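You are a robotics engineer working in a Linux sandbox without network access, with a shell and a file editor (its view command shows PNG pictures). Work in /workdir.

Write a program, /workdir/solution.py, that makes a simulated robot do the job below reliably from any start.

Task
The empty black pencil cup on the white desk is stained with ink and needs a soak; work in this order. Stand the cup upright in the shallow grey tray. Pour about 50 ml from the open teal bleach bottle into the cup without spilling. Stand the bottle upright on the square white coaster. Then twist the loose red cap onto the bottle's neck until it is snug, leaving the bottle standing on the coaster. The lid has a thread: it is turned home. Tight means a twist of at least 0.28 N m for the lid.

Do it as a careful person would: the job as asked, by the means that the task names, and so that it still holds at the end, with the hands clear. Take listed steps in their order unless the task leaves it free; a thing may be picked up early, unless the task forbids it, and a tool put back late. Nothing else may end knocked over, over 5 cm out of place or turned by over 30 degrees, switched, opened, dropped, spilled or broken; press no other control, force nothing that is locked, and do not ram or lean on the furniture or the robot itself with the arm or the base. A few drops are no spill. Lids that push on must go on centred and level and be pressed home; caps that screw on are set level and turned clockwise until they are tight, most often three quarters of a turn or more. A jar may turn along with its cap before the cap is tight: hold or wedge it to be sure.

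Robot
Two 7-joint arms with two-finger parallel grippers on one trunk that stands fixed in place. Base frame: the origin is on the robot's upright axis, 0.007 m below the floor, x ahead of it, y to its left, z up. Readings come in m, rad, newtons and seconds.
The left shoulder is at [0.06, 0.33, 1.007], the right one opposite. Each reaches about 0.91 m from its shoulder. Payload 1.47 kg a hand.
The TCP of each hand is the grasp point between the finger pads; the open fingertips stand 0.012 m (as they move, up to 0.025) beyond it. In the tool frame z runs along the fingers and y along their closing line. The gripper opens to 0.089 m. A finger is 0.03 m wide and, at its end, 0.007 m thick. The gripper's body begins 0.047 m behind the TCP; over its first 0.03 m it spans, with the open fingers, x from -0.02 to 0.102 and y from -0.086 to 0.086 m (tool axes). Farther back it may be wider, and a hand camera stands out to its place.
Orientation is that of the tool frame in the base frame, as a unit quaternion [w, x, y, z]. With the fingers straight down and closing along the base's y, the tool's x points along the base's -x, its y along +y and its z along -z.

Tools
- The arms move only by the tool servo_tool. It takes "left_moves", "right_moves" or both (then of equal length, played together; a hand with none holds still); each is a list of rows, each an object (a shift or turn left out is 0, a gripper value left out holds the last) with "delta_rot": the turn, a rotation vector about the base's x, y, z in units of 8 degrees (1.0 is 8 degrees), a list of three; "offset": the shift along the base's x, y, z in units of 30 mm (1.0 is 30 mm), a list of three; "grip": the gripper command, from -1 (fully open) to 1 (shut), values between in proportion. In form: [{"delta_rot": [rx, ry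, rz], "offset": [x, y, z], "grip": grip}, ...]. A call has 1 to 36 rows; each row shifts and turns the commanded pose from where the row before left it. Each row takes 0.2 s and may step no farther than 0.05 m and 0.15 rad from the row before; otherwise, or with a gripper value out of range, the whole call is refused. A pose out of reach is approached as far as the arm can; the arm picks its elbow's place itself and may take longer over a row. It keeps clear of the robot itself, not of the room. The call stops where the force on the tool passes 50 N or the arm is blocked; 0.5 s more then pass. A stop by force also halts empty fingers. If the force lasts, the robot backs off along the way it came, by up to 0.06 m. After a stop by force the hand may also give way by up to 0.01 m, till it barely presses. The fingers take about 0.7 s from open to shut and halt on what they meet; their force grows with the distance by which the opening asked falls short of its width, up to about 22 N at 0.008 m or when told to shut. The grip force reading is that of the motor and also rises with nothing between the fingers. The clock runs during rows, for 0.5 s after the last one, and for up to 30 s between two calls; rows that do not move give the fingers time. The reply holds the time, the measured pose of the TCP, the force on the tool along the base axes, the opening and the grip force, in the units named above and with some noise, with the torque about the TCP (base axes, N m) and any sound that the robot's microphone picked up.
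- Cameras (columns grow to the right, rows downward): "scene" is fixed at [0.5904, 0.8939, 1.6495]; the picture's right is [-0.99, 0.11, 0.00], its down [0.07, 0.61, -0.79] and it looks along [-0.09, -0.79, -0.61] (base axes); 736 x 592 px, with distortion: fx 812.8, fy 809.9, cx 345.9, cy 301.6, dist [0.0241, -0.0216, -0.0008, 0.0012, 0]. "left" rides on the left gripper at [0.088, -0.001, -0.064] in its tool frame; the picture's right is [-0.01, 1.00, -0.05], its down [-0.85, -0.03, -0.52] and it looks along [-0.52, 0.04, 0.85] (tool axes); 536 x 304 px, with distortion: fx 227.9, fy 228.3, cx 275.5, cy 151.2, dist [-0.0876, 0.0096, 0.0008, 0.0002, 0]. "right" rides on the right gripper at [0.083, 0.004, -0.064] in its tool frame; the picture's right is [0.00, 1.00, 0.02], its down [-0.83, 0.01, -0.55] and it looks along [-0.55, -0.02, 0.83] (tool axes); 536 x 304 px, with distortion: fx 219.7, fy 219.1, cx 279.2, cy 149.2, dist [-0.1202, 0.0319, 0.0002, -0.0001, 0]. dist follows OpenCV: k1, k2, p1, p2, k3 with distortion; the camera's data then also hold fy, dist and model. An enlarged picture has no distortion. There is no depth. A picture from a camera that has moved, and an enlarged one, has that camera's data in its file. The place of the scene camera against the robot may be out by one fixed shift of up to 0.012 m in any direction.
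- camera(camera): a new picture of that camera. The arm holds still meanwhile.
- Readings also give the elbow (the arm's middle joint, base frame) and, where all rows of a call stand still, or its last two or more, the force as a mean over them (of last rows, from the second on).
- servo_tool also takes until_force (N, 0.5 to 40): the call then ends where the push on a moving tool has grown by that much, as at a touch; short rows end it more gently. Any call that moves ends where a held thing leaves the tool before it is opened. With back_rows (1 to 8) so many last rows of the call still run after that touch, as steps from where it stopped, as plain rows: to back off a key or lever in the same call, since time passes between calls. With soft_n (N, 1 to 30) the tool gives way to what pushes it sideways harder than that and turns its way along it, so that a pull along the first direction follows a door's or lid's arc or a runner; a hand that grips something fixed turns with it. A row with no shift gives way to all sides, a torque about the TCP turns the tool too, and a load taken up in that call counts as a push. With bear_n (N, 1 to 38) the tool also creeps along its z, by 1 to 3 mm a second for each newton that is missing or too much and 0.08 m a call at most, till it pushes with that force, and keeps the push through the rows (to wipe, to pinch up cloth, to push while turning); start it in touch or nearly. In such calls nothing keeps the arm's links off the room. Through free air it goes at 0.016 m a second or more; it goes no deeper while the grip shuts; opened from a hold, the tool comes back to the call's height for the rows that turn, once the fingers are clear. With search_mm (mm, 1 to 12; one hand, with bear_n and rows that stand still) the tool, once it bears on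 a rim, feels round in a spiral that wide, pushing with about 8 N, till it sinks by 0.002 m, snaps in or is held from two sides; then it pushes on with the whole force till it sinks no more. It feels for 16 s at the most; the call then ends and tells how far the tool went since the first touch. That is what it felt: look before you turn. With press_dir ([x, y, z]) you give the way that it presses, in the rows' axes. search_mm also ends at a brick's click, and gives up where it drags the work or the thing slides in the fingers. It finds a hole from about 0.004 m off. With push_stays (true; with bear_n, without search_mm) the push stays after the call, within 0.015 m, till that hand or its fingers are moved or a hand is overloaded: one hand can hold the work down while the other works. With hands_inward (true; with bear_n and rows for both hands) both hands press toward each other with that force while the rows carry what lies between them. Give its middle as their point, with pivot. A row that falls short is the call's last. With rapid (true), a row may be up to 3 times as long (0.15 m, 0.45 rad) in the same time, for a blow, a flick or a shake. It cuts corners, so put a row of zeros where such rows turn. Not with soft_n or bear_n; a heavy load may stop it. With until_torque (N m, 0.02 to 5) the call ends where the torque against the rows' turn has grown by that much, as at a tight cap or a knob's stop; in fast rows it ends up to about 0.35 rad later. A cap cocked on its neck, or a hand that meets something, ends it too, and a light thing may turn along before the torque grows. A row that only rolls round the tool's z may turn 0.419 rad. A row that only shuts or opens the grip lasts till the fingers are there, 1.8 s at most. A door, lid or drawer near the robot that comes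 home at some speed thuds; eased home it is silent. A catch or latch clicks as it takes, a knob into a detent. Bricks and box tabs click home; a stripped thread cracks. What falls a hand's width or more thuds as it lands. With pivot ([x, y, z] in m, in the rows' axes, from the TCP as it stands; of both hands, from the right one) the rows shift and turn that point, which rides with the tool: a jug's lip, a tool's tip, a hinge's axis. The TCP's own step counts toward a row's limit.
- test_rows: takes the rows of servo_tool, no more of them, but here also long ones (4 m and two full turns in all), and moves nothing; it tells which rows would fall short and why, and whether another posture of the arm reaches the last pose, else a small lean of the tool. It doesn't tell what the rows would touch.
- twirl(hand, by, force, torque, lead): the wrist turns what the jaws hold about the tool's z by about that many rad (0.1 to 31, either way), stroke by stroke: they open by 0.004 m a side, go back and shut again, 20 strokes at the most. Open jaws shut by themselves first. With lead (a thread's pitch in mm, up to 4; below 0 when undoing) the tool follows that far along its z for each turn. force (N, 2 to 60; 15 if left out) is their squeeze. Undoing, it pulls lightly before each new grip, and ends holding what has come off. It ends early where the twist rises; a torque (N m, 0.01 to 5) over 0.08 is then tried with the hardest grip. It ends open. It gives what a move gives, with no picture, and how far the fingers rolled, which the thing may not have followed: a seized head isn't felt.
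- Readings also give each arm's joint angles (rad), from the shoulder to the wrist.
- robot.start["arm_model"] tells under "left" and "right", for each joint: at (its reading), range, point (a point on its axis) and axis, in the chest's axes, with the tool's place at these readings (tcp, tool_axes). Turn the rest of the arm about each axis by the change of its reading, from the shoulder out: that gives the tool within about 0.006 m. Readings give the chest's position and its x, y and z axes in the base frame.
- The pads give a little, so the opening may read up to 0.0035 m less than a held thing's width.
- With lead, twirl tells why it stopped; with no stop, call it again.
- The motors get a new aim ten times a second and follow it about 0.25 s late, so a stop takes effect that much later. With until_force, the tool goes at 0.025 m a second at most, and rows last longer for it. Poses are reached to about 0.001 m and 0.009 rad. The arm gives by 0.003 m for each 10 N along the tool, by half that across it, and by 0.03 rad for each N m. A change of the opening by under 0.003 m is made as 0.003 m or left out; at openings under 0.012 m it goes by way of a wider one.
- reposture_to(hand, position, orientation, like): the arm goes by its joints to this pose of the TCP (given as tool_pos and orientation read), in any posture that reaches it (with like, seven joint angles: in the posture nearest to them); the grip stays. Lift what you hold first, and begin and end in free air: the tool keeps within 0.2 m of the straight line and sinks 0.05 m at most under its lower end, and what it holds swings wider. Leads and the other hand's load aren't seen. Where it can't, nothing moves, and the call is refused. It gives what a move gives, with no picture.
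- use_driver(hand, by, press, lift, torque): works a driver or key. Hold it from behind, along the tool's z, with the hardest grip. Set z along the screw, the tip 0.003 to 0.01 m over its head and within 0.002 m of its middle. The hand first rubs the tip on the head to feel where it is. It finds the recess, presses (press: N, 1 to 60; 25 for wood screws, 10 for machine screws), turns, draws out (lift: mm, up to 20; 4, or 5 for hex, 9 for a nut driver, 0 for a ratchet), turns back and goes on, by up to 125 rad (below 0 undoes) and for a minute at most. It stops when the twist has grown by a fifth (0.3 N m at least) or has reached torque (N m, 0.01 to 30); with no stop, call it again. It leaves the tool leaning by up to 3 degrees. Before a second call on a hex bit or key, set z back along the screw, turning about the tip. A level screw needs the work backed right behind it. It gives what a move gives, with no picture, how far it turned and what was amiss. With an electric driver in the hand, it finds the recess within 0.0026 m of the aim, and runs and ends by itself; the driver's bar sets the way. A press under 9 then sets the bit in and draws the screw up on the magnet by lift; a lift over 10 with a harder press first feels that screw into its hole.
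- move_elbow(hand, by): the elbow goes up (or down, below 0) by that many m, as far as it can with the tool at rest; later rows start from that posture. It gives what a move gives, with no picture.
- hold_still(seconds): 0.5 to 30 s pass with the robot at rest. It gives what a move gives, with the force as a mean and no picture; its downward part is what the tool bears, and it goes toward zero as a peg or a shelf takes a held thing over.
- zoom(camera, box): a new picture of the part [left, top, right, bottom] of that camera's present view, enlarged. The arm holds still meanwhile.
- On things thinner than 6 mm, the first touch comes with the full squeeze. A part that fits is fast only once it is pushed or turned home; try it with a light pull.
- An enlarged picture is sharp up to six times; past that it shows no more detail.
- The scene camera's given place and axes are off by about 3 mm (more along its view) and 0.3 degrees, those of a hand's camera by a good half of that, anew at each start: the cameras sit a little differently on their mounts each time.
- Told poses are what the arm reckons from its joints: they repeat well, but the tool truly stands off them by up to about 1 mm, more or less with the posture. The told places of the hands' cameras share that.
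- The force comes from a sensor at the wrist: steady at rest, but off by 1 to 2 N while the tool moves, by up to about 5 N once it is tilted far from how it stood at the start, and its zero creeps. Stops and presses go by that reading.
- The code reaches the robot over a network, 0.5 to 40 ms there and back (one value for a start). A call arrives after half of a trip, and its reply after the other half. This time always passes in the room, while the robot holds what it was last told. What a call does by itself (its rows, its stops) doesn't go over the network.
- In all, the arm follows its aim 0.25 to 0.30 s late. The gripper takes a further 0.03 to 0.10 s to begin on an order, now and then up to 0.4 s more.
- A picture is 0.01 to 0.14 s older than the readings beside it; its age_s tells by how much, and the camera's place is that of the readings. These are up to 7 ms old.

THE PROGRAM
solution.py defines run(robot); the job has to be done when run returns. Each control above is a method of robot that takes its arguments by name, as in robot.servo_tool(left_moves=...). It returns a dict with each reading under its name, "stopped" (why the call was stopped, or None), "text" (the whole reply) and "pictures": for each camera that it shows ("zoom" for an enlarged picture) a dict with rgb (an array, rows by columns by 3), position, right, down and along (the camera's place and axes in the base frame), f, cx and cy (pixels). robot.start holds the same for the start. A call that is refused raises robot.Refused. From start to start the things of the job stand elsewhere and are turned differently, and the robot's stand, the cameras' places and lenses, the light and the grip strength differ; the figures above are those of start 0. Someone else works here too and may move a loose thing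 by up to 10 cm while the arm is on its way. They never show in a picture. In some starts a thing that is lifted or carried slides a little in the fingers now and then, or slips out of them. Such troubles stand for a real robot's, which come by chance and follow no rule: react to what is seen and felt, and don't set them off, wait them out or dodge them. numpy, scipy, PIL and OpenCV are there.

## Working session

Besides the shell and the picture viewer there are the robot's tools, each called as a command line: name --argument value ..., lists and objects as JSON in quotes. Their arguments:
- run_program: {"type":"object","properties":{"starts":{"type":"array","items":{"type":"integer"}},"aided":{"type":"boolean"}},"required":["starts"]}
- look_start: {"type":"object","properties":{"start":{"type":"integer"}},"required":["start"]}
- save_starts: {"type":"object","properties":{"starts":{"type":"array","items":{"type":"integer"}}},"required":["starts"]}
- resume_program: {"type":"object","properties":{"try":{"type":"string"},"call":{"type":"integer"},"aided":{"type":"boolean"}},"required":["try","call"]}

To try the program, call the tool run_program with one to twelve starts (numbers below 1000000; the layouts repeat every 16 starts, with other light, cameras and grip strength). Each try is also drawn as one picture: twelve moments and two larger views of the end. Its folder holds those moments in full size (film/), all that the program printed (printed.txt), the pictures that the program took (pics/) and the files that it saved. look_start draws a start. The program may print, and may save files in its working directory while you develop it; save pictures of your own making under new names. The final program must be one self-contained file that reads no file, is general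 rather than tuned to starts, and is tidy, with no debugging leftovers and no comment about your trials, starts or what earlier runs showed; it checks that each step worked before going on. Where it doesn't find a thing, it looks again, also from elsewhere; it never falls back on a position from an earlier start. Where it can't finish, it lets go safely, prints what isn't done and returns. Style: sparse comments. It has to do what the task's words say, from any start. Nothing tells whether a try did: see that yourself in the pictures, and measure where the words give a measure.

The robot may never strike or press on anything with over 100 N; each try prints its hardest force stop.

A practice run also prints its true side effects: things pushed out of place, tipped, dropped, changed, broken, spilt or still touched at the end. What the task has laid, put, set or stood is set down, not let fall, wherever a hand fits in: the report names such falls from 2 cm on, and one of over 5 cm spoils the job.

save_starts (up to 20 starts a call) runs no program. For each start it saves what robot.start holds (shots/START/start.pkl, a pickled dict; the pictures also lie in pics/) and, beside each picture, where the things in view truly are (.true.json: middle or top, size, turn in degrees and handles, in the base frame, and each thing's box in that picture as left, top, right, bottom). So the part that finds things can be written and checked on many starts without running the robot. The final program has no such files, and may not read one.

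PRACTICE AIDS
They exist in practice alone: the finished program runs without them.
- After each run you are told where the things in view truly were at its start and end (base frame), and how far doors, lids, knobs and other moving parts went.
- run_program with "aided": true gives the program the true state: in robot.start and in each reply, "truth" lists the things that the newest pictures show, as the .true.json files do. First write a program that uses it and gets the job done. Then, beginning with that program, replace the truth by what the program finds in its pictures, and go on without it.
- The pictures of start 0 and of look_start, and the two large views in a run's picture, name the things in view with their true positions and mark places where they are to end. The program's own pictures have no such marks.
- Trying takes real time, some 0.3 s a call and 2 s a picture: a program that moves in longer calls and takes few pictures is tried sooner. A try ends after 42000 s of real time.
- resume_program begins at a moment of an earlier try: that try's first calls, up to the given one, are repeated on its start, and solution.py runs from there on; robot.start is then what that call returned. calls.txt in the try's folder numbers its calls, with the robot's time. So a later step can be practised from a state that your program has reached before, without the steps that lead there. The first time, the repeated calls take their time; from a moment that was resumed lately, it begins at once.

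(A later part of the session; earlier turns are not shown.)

```bash
cd /workdir/dev && cat b.sh && wc -l p*.py && cat p1_geom.py p2_arm.py
```

```text
#!/bin/sh
cd /workdir/dev
if [ "$1" = final ]; then cat p1_geom.py p2_arm.py p3_view.py p5_job.py > ../solution.py
else cat p1_geom.py p2_arm.py p3_view.py p5_job.py p9_dev.py "$@" > ../solution.py; fi
python3 -m py_compile ../solution.py && (python3 -m pyflakes ../solution.py 2>/dev/null; wc -l ../solution.py)
   88 p1_geom.py
  140 p2_arm.py
  319 p3_view.py
  467 p5_job.py
   67 p9_dev.py
 1081 total
"""Stand the cup in the tray, pour 50 ml into it, stand the bottle on the coaster and cap it."""
import math
import time

import cv2
import numpy as np
from scipy.ndimage import binary_opening, binary_propagation, distance_transform_edt, map_coordinates
from scipy.spatial.transform import Rotation

rad = math.radians
UP = np.array([0.0, 0.0, 1.0])

NEAREST = 0.46
CUP_RADIUS, CUP_HEIGHT = 0.0421, 0.095
CUP_BORE, CUP_FLOOR = 0.0385, 0.0026
TRAY_SIZE, TRAY_FLOOR = (0.21, 0.122, 0.02), 0.0045
COASTER_SIZE = (0.089, 0.089, 0.007)
CAP_RADIUS, CAP_HEIGHT = 0.0172, 0.028
NECK_RADIUS, MOUTH_HEIGHT = 0.015, 0.263
BOTTLE_GRIP_HEIGHT = 0.135
DOSE_ML, ML_PER_NEWTON = 50, 100
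CAP_TORQUE = 0.42


class Setback(Exception):
    """A step did not go as planned."""


def unit(v):
    return np.asarray(v, float) / np.linalg.norm(v, axis=-1, keepdims=True)


def flat(heading):
    return np.array([math.cos(heading), math.sin(heading), 0.0])


def azimuth(v):
    return math.atan2(v[1], v[0])


def wrap(angle, period):
    return (angle + period / 2) % period - period / 2


def apart(a, b):
    return math.hypot(a[0] - b[0], a[1] - b[1])


def turn(vector):
    return Rotation.from_rotvec(vector).as_matrix()


def turn_vector(matrix):
    return Rotation.from_matrix(matrix).as_rotvec()


def tool_frame(heading, lean, roll=0.0):
    """Fingers lean from straight down toward heading; at roll 0 the camera is on top."""
    return turn(UP * heading) @ turn([0, math.pi - lean, 0]) @ turn(UP * (math.pi + roll))


class Pose:
    def __init__(self, p, axes=None):
        self.p = np.array(p, float)
        self.axes = np.eye(3) if axes is None else axes

    def __call__(self, points):
        return np.asarray(points, float) @ self.axes.T + self.p

    def __matmul__(self, other):
        return Pose(self(other.p), self.axes @ other.axes)

    def inverse(self):
        return Pose(-self.p @ self.axes, self.axes.T)

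    def moved(self, shift):
        return Pose(self.p + shift, self.axes)

    def backed(self, distance):
        return self.moved(-distance * self.axes[:, 2])

    @property
    def yaw(self):
        return azimuth(self.axes[:, 0])

    @property
    def tilt(self):
        return math.acos(np.clip(self.axes[2, 2], -1, 1))


class Arm:
    def __init__(self, robot, name):
        self.robot, self.name = robot, name
        start = robot.start
        self.read(start)
        self.model = start["arm_model"][name]
        self.chest = Pose(start["chest position"], np.array(start["chest axes"], float).T)
        self.shoulder = self.chest(self.model["point"][1])
        self.eye = Eye(self)
        self.posture = None
        self.held = self.load = self.taken_at = None
        self.release_width, self.least_width, self.way_out = 0.089, 0.0, 0.0

    def read(self, reply):
        w, x, y, z = reply[self.name + "_orientation"]
        self.pose = Pose(reply[self.name + "_tool_pos"], Rotation.from_quat([x, y, z, w]).as_matrix())
        self.joints = reply[self.name + "_joint angles"]
        self.opening = reply[self.name + "_opening"]
        self.clock = reply["clock"]
        return reply

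    def solve(self, goal, seed):
        """Joint angles near seed that reach goal, or None."""
        goal = self.chest.inverse() @ goal
        low, high = np.array(self.model["range"]).T + [[0.08], [-0.08]]
        joints = np.array(seed, float)
        for _ in range(80):
            link, points, axes = Pose(np.zeros(3)), [], []
            for point, axis, angle in zip(self.model["point"], unit(self.model["axis"]), joints - self.model["at"]):
                points.append(link(point))
                axes.append(link.axes @ axis)
                link = link @ Pose(point, turn(axis * angle)) @ Pose(np.negative(point))
            tool = link @ Pose(self.model["tcp"], np.array(self.model["tool_axes"]).T)
            error = np.r_[goal.p - tool.p, 0.3 * turn_vector(goal.axes @ tool.axes.T)]
            if np.linalg.norm(error) < 2e-4:
                return joints
            jacobian = np.hstack([np.cross(axes, tool.p - points), 0.3 * np.array(axes)]).T
            step = jacobian.T @ np.linalg.solve(jacobian @ jacobian.T + 1e-4 * np.eye(6), error)
            joints = np.clip(joints + step * min(1.0, 0.3 / np.abs(step).max()), low, high)
        return None

    def servo(self, rows, **options):
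        return self.read(self.robot.servo_tool(**{self.name + "_moves": rows}, **options))["stopped"]

    def play(self, poses, step, **options):
        rows, last = [], self.pose
        for pose in poses:
            shift, swing = pose.p - last.p, turn_vector(pose.axes @ last.axes.T)
            count = max(1, math.ceil(np.linalg.norm(shift) / step), math.ceil(np.linalg.norm(swing) / 0.11))
            rows += [{"offset": (shift / count / 0.03).tolist(),
                      "delta_rot": (swing / count / rad(8)).tolist()}] * count
            last = pose
        for first in range(0, len(rows), 36):
            stopped = self.servo(rows[first:first + 36], **options)
            if stopped:
                return stopped
        return None

    def go(self, *poses, step=0.035):
        stopped = self.play(poses, step)
        if stopped or np.linalg.norm(self.pose.p - poses[-1].p) > 0.01:
            raise Setback(f"the {self.name} arm did not arrive ({stopped or 'out of reach'})")

    def feel(self, pose, force):
        """Creep toward pose; tells why the move ended early, if it did."""
        return self.play([pose], 0.003, until_force=force)

    def grip(self, width):
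        self.servo([{"grip": float(np.clip(1 - 2 * width / 0.089, -1, 1))}])

    def grasp(self, shape, place, widths):
        self.release_width = self.opening
        self.grip(0)
        if not widths[0] < self.opening < widths[1]:
            raise Setback(f"the fingers did not close on the {shape.name}")
        self.held, self.least_width = shape, widths[0]
        self.load, self.taken_at = self.pose.inverse() @ place, self.pose

    def holds(self, shape):
        return self.held is shape and self.opening > self.least_width

    def bearing(self, place, axes):
        """The tool pose, turned about like axes, that has its load upright at place."""
        righting = np.cross(axes @ self.load.axes[:, 2], UP)
        axes = turn(righting / max(1.0, np.linalg.norm(righting) / 0.3)) @ axes
        return Pose(place - axes @ self.load.p, axes)

    def set_down(self, goal):
        """Lower the load until it bears on something at the expected height."""
        above = self.pose
        touched = self.feel(goal.moved(-UP * 0.014), 3.5)
        if not self.holds(self.held):
            raise Setback(f"the {self.held.name} left the fingers")
        if not touched or self.pose.p[2] > goal.p[2] + 0.008:
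            self.go(above, step=0.01)
            raise Setback(f"the {self.held.name} did not come down where expected")

    def release(self):
        self.held = None
        self.grip(self.release_width)

    def withdraw(self):
        distance, self.way_out = self.way_out, 0.0
        if distance:
            self.release()
            self.go(self.pose.backed(distance), step=0.018)

    def adopt(self, posture, pose):
        if posture is self.posture:
            return self.go(pose)
        x, y, z, w = Rotation.from_matrix(pose.axes).as_quat().tolist()
        outward = math.copysign(0.08, self.shoulder[1])
        for shift in ((0, 0, 0), (0, outward, 0), (-0.04, 2 * outward, 0.04)):
            joints = self.solve(pose.moved(shift), posture)
            try:
                reply = self.robot.reposture_to(hand=self.name, position=(pose.p + shift).tolist(), orientation=[w, x, y, z],
                                                like=list(posture) if joints is None else joints.tolist())
            except self.robot.Refused:
                continue
            if not self.read(reply)["stopped"]:
                self.posture = posture
                return None
        raise Setback(f"the {self.name} arm could not change its posture")

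    def weigh(self):
        return -self.read(self.robot.hold_still(seconds=0.5))[self.name + "_mean force"][2]

    def viewpoint(self, target, height, heading, slant):
        """A tool pose whose camera looks at target from that height, no flatter than the reach demands."""
        right = flat(heading - math.pi / 2)
        for angle in np.arange(slant, rad(60), rad(4)):
            along = flat(heading) * math.sin(angle) - UP * math.cos(angle)
            eye = Pose(target - along * (height - target[2]) / math.cos(angle),
                       np.array([right, np.cross(along, right), along]).T)
            pose = eye @ self.eye.mount.inverse()
            if self.solve(pose.moved(flat(heading) * 0.025), self.posture) is not None:
                return pose
        raise Setback(f"the {self.name} camera cannot be brought to look")
```

```bash
cd /workdir/dev && cat p3_view.py
```

```text
class View:
    def __init__(self, picture, offset=(0, 0, 0), least_white=1.0):
        self.rgb = np.asarray(picture["rgb"])
        self.white = max(float(np.percentile(self.rgb.min(2), 92)), least_white)
        axes = np.array([picture["right"], picture["down"], picture["along"]], float).T
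        self.pose = Pose(picture["position"], Rotation.from_matrix(axes).as_matrix()) @ Pose(offset)
        self.focal = np.array([picture["f"], picture.get("fy") or picture["f"]], float)
        self.centre = np.array([picture["cx"], picture["cy"]], float)
        self.dist = np.zeros(5) if picture.get("dist") is None else picture["dist"]
        self.size = np.array(self.rgb.shape[1::-1])

    def project(self, points):
        x, y, z = np.moveaxis((np.asarray(points) - self.pose.p) @ self.pose.axes, -1, 0)
        x, y = x / np.maximum(z, 1e-3), y / np.maximum(z, 1e-3)
        k1, k2, p1, p2, k3 = self.dist
        r2 = np.minimum(x * x + y * y, 3.0)
        radial = 1 + r2 * (k1 + r2 * (k2 + r2 * k3))
        bent = [x * radial + 2 * p1 * x * y + p2 * (r2 + 2 * x * x), y * radial + 2 * p2 * x * y + p1 * (r2 + 2 * y * y)]
        return np.stack(bent, -1) * self.focal + self.centre

    def shows(self, pixels):
        return np.all((pixels >= 1) & (pixels < self.size - 2), -1)

    def scale(self, point):
        """Pixels per metre at point."""
        return self.focal[0] / max((point - self.pose.p) @ self.pose.axes[:, 2], 0.03)

    def tones(self):
        """Logarithms of red, green and blue, relative to the picture's white."""
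        smooth = cv2.GaussianBlur(self.rgb.astype(np.float32), (0, 0), 0.8)
        return np.moveaxis(np.log(smooth / self.white + 0.05), -1, 0)


def sample(image, pixels):
    return map_coordinates(image, [pixels[..., 1], pixels[..., 0]], order=1, mode="nearest")


def ramp(value, low, high):
    return np.clip((value - low) / (high - low), 0, 1)


# Each colour test gives how well the pixels match, and an image that falls by about 1 across the outline.
def teal(tones, scale):
    r, g, b = tones
    return ramp(g - r, 0.12, 0.35) * ramp(b - g, 0.4, 0.2) * ramp(b - r, -0.1, 0.1), -6 * np.exp(r)


def red(tones, scale):
    r, g, b = tones
    return ramp(r - g, 0.25, 0.55) * ramp(g - b, 0.6, 0.35), 4 * np.exp(r) - 10 * np.exp(g)


def black(tones, scale):
    r, g, b = tones
    tint = np.max([g - 1.5 * r + 0.5 * b, g - b, r - g - 0.5], 0)
    return ramp(g, -0.55, -0.85) * ramp(tint, 0.5, 0.3), -7 * np.exp(g / 2)


def grey(tones, scale):
    level = tones.mean(0)
    return ramp(np.ptp(tones, axis=0), 0.45, 0.28) * ramp(level, -1.4, -1.0), -6 * level


def white(tones, scale):
    level = tones.mean(0)
    window = np.ones((2 * max(2, round(0.006 * scale)) + 1,) * 2, np.uint8)
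    shadow_line = cv2.morphologyEx(level, cv2.MORPH_BLACKHAT, window)
    plain = ramp(np.ptp(tones, axis=0), 0.5, 0.35) * ramp(level, -1.1, -0.8)
    return plain * ramp(cv2.blur(shadow_line, window.shape), 0.06, 0.03), -16 * shadow_line * cv2.erode(plain, window)


class Shape:
    """A stack of superellipses, each given as (height, half length, half width, exponent)."""

    def __init__(self, name, colour, sections, period=None, tolerance=0.0007):
        self.name, self.colour, self.period, self.tolerance = name, colour, period, tolerance
        self.sections = z, a, b, power = np.array(sections, float).T[:, :, None]
        angle = (np.arange(72) + 0.5) * math.pi / 36
        cos, sin = np.cos(angle), np.sin(angle)
        radius = (abs(cos) ** power + abs(sin) ** power) ** (-1 / power)
        points = np.stack([a * radius * cos, b * radius * sin, z + 0 * cos], -1)
        normals = unit(np.cross(np.roll(points, -1, 1) - np.roll(points, 1, 1), np.gradient(points, axis=0)))
        lid = np.tile(UP, (1, len(angle), 1))
        first = 0 if z.min() == 0 else 1
        self.points = np.concatenate([points[:1], points, points[-1:]])[first:]
        self.normals = np.concatenate([-lid, normals, lid])[first:]
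        self.middle = UP * (z.min() + z.max()) / 2

    def blocks(self, eye, rays):
        z, a, b, power = self.sections
        x, y = eye[:2, None, None] + rays.T[:2, None] * (z - eye[2]) / (rays[:, 2] + 1e-12)
        return np.any(np.minimum(abs(x) / a, 1) ** power + np.minimum(abs(y) / b, 1) ** power < 1, 0)

    def outline(self, pose, eye, count):
        """Evenly spread silhouette points and their normals, in the shape's frame."""
        eye = pose.inverse()(eye)
        grid = np.dstack([self.points, self.normals, np.sum((self.points - eye) * self.normals, -1)])
        found = []
        for one, other in ((grid[:-1], grid[1:]), (grid, np.roll(grid, 1, 1))):
            flips = one[..., 6] * other[..., 6] < 0
            one, other = one[flips], other[flips]
            found.append(one + (other - one) * one[:, 6:] / (one[:, 6:] - other[:, 6:]))
        found = np.concatenate(found)
        found = found[~self.blocks(eye, found[:, :3] + 0.002 * unit(found[:, 3:6]) - eye)]
        rays, gap, chosen = unit(found[:, :3] - eye), np.full(len(found), np.inf), []
        for _ in range(min(count, len(found))):
            chosen.append(gap.argmax())
            gap = np.minimum(gap, np.linalg.norm(rays - rays[chosen[-1]], axis=1))
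        return found[chosen, :3], unit(found[chosen, 3:6])


def prism(length, width, height, power):
    return [(z, length / 2, width / 2, power) for z in np.linspace(0, height, 2 + int(height / 0.003))]


def cylinder(radius, height):
    return prism(2 * radius, 2 * radius, height, 2)


def bottle_sections(lowest):
    z = np.linspace(lowest, 0.2427, 60)
    girth = np.interp(z, (0, 0.006, 0.159, 0.169, 0.2275), (0.8, 1, 1, 0.935, 0))
    return np.column_stack([z, 0.0147 + 0.029 * girth, 0.0147 + 0.02 * girth, 2 + 0.59 * girth])


CUP = Shape("cup", black, [(0, 0.04, 0.04, 2)] + cylinder(CUP_RADIUS, CUP_HEIGHT)[1:])
RIM = Shape("cup", black, cylinder(CUP_RADIUS, CUP_HEIGHT - 0.0008)[-2:], tolerance=0.00025)
CAP = Shape("cap", red, cylinder(CAP_RADIUS, CAP_HEIGHT - 0.002) + [(CAP_HEIGHT, 0.016, 0.016, 2)])
TRAY = Shape("tray", grey, prism(*TRAY_SIZE, 30), math.pi, tolerance=0.0012)
COASTER = Shape("coaster", white, prism(*COASTER_SIZE, 30), math.pi / 2)
BOTTLE = Shape("bottle", teal, bottle_sections(0), math.pi, tolerance=0.0009)
NECK = Shape("neck", teal, bottle_sections(0.195))
FINGER = Shape("finger", black, [(z, 0.015, 0.0035, 30) for z in np.linspace(-0.005, 0.009, 24)], tolerance=0.0004)


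def find_edges(view, images, shape, pose, reach):
    """Outline points, the edge pixel found for each, its outward direction per metre and its strength."""
    match, image = images
    points, normals = shape.outline(pose, view.pose.p, 120)
    pixels = view.project(pose(points))
    tangents = np.cross(pose(points) - view.pose.p, normals @ pose.axes.T)
    outward = unit(view.project(pose(points) + 1e-3 * tangents) - pixels)[:, ::-1] * (1, -1)
    scale = view.scale(pose(shape.middle))
    span, half = max(2, round(reach * scale)), int(np.clip(round(0.001 * scale), 1, 3))
    steps = np.arange(-span - half - 1, span + half + 2)
    spots = pixels[:, None] + steps[:, None] * outward[:, None]
    profile = sample(image, spots)
    fall = (profile[:, :-2 * half] - profile[:, 2 * half:]) * view.shows(spots[:, half:-half])
    before, here, after = fall[:, :-2], fall[:, 1:-1], fall[:, 2:]
    steps = steps[half + 1:-half - 1]
    peaks = np.tanh(here) * (here >= before) * (here > after) * (1 - 0.5 * (steps / span) ** 2)
    best = np.arange(len(points)), peaks.argmax(1)
    fraction = 0.5 * (after[best] - before[best]) / np.maximum(2 * here[best] - before[best] - after[best], 1e-6)
    edges = pixels + (steps[best[1]] + np.clip(fraction, -1, 1))[:, None] * outward
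    within = np.max([sample(match, edges - depth * scale * outward) for depth in (0.003, 0.008)], 0)
    keep = view.shows(pixels)
    strength = ramp(peaks[best], 0.1, 0.35) * within * min(1.0, 1.5 * keep.sum() / max(len(keep), 1))
    return points[keep], edges[keep], outward[keep] / scale, strength[keep]


def fit(views, shape, pose, freedom, reach):
    """Match the outline to the views; freedom lists the allowed (shift, turn) motions at their likely size.

    Returns the pose and the share of the outline that was found.
    """
    start, pivot = pose, pose(shape.middle)
    images = [shape.colour(view.tones(), view.scale(pivot)) for view in views]
    grain = max(shape.tolerance, 0.8 / min(view.scale(pivot) for view in views))

    def posed(amounts):
        motion = amounts[:-1] @ np.array(freedom)
        return Pose(pivot + motion[:3], turn(motion[3:])) @ start.moved(-pivot)

    def misses(amounts):
        pose, swell = posed(amounts), 0.0005 * amounts[-1]
        return np.concatenate([np.sum((view.project(pose(points)) - edges) * outward, 1) + swell
                               for view, (points, edges, outward, _) in zip(views, found)])

    amounts, basis = np.zeros(len(freedom) + 1), np.eye(len(freedom) + 1)
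    for span in np.maximum(reach * 0.7 ** np.arange(8), 3.5 * grain):
        found = [find_edges(*each, shape, posed(amounts), span) for each in zip(views, images)]
        strength = np.concatenate([each[3] for each in found])
        if strength.sum() < 8:
            return start, 0.0
        miss = misses(amounts)
        slope = np.array([misses(amounts + 0.01 * nudge) - miss for nudge in basis]) / 0.01
        for narrowing in (1, 1.5, 2, 2.5):
            weight = strength / (1 + (narrowing * miss / span) ** 2) ** 2 / (3 * grain) ** 2
            step = np.linalg.solve(slope * weight @ slope.T + basis, slope * weight @ miss + amounts)
            amounts, miss = amounts - step, miss - step @ slope
    return posed(amounts), float(np.mean(strength * (abs(miss) < 1.5 * grain)))


def shifts(size, *axes):
    return [np.r_[size * np.asarray(axis), 0, 0, 0] for axis in axes]


def turns(size, *axes):
    return [np.r_[0, 0, 0, size * np.asarray(axis)] for axis in axes]


ON_DESK = shifts(0.03, (1, 0, 0), (0, 1, 0)) + turns(0.5, UP) + shifts(0.003, UP)


def candidates(view, shape, centre, radius):
    """The likeliest upright poses on the level of centre, best first."""
    match, image = shape.colour(view.tones(), view.scale(centre + shape.middle))
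    step = 0.0025 if shape is COASTER else 0.005
    block = np.mgrid[-0.025:0.0249:step, -0.025:0.0249:step, :1].reshape(3, -1).T
    yaws = np.arange(0, shape.period, rad(30 if shape is BOTTLE else 5)) if shape.period else [0.0]
    found = []
    for cell in centre + np.mgrid[-radius:radius + 0.025:0.05, -radius:radius + 0.025:0.05, :1].reshape(3, -1).T:
        if not (0.48 < cell[0] < 0.95 and view.shows(view.project(cell + shape.middle))):
            continue
        best = 0.0, None
        for yaw in yaws:
            pose = Pose(cell, turn(UP * yaw))
            points, normals = shape.outline(pose, view.pose.p, 32)
            if len(points) < 32:
                break
            spots = pose([points - 0.8 * step * normals, points + 0.6 * step * normals, points - 0.009 * normals])
            pixels = view.project(spots)
            slide = np.stack([view.project(spots + 0.01 * axis) - pixels for axis in np.eye(3)], -2) / 0.01
            u, v = np.moveaxis(np.clip(pixels[..., None, :] + block @ slide + 0.5, 0, view.size - 1).astype(int), -1, 0)
            score = np.clip(image[v[0], u[0]] - image[v[1], u[1]], -1, 1).mean(0) * match[v[2], u[2]].mean(0)
            if score.max() > best[0]:
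                best = score.max(), pose.moved(block[score.argmax()])
        if best[0] > 0.1 and best[1](shape.points)[..., 0].min() > NEAREST:
            found.append(best)
    return sorted(found, key=lambda each: -each[0])[:4]


def cup_wall(view, cup, angles):
    """Heights, and the tones seen at each along the far inner wall; heights below zero show the floor."""
    heights = np.arange(-0.025, 0.035, 0.0002)
    around = azimuth(cup.p - view.pose.p) + np.radians(np.arange(*angles))
    wall = np.broadcast_arrays(CUP_BORE * np.cos(around), CUP_BORE * np.sin(around), heights[:, None] + CUP_FLOOR)
    pixels = view.project(cup.p + np.stack(wall, -1))
    return heights, np.stack([sample(tone, pixels) for tone in view.tones()], -1)


def floor_shine(heights, tones):
    return np.percentile(tones[heights < 0].mean(-1), 30)


def liquid_volume(heights, tones):
    """Millilitres, from the edge where the liquid's even surface ends; None where there is no such edge."""
    surface = np.median(tones[heights < 0], (0, 1))
    even = ramp(np.linalg.norm(tones - surface, axis=-1), 0.7, 0.3).mean(1)
    even_below = np.convolve(even, np.ones(25) / 25)[:len(even) - 8]
    edge = np.tanh(np.linalg.norm(tones[8:] - tones[:-8], axis=-1) / 0.3).mean(1)
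    score = edge * even_below * (heights[4:-4] > 0)
    depth = heights[4 + score.argmax()]
    if score.max() < 0.4 or depth < 0.003:
        return None
    return float(depth * math.pi * CUP_BORE ** 2 * 1e6)


def room_around(view, centre):
    """A function that tells how far points over the desk are from the things round centre."""
    offsets = np.moveaxis(np.mgrid[-0.15:0.15:0.002, -0.15:0.15:0.002, :1][..., 0], 0, -1)
    r, g, b = (sample(tone, view.project(centre + offsets)) for tone in view.tones())
    taken = (np.ptp([r, g, b], axis=0) > 0.45) | (g < -1.0)
    taken = binary_opening(taken & (np.linalg.norm(offsets, axis=-1) > CAP_RADIUS + 0.008), iterations=2)
    tall = binary_propagation(binary_opening(taken & (b - g > 0.25), iterations=5), mask=taken)
    low_gap, tall_gap = (0.002 * (distance_transform_edt(~mask) - distance_transform_edt(mask)).T for mask in (taken, tall))

    def room(points):
        cells, height = (points - centre + 0.15)[:, :2] / 0.002, points[:, 2] - centre[2]
        return np.minimum(sample(low_gap, cells) + 2 * np.maximum(height - 0.045, 0),
                          sample(tall_gap, cells) + np.maximum(height - 0.115, 0))

    return room


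class Eye:
    """A hand's camera, its told place corrected by where it sees its own open fingers."""

    def __init__(self, arm):
        self.arm = arm
        views = [View(arm.robot.start["pictures"][arm.name]) for _ in range(3)]
        self.lens = views.pop()
        for view, side in zip(views, (-1, 1)):
            view.pose = view.pose.moved((side * (arm.opening + 0.007) / 2 + 0.0007) * arm.pose.axes[:, 1])
        fingers, share = fit(views, FINGER, arm.pose, shifts(0.005, *np.eye(3)), 0.005)
        self.offset = (arm.pose.p - fingers.p) @ self.lens.pose.axes * (share > 0.4)
        self.mount = arm.pose.inverse() @ self.lens.pose

    def shoot(self, control, key, **options):
        return View(control(camera=self.arm.name, **options)["pictures"][key], self.offset, 0.9 * self.lens.white)

    def view(self):
        return self.shoot(self.arm.robot.camera, self.arm.name)

    def close_up(self, shape, pose, margin):
        self.lens.pose = self.arm.pose @ self.mount
        pixels = self.lens.project(pose(shape.points + margin * shape.normals)).reshape(-1, 2)
        box = np.clip([pixels.min(0), pixels.max(0)], 0, self.lens.size).astype(int)
        if min(box[1] - box[0]) < 16:
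            return self.view()
        return self.shoot(self.arm.robot.zoom, "zoom", box=box.ravel().tolist())

    def measure(self, shape, pose, freedom, reach=0.012):
        view = self.close_up(shape, pose, reach + 0.004)
        return max((fit([view], shape, pose, freedom, reach / part) for part in (1, 2, 4)), key=lambda each: each[1])

    def locate(self, shape, centre, radius, expected=None, least=0.4):
        """The pose of a thing that stands on the level of centre, or None."""
        best, share = self.measure(shape, expected, ON_DESK) if expected else (None, 0.0)
        if share < 0.55:
            view = self.view()
            rough = [(score, *fit([view], shape, pose, ON_DESK, 0.008))
                     for score, pose in candidates(view, shape, centre, radius)]
            for _, pose, _ in sorted(rough, key=lambda each: -each[0] * each[2])[:2]:
                if share < 0.7:
                    best, share = max((best, share), self.measure(shape, pose, ON_DESK, 0.008), key=lambda each: each[1])
        return Pose([*best.p[:2], centre[2]], best.axes) if share >= least else None
```

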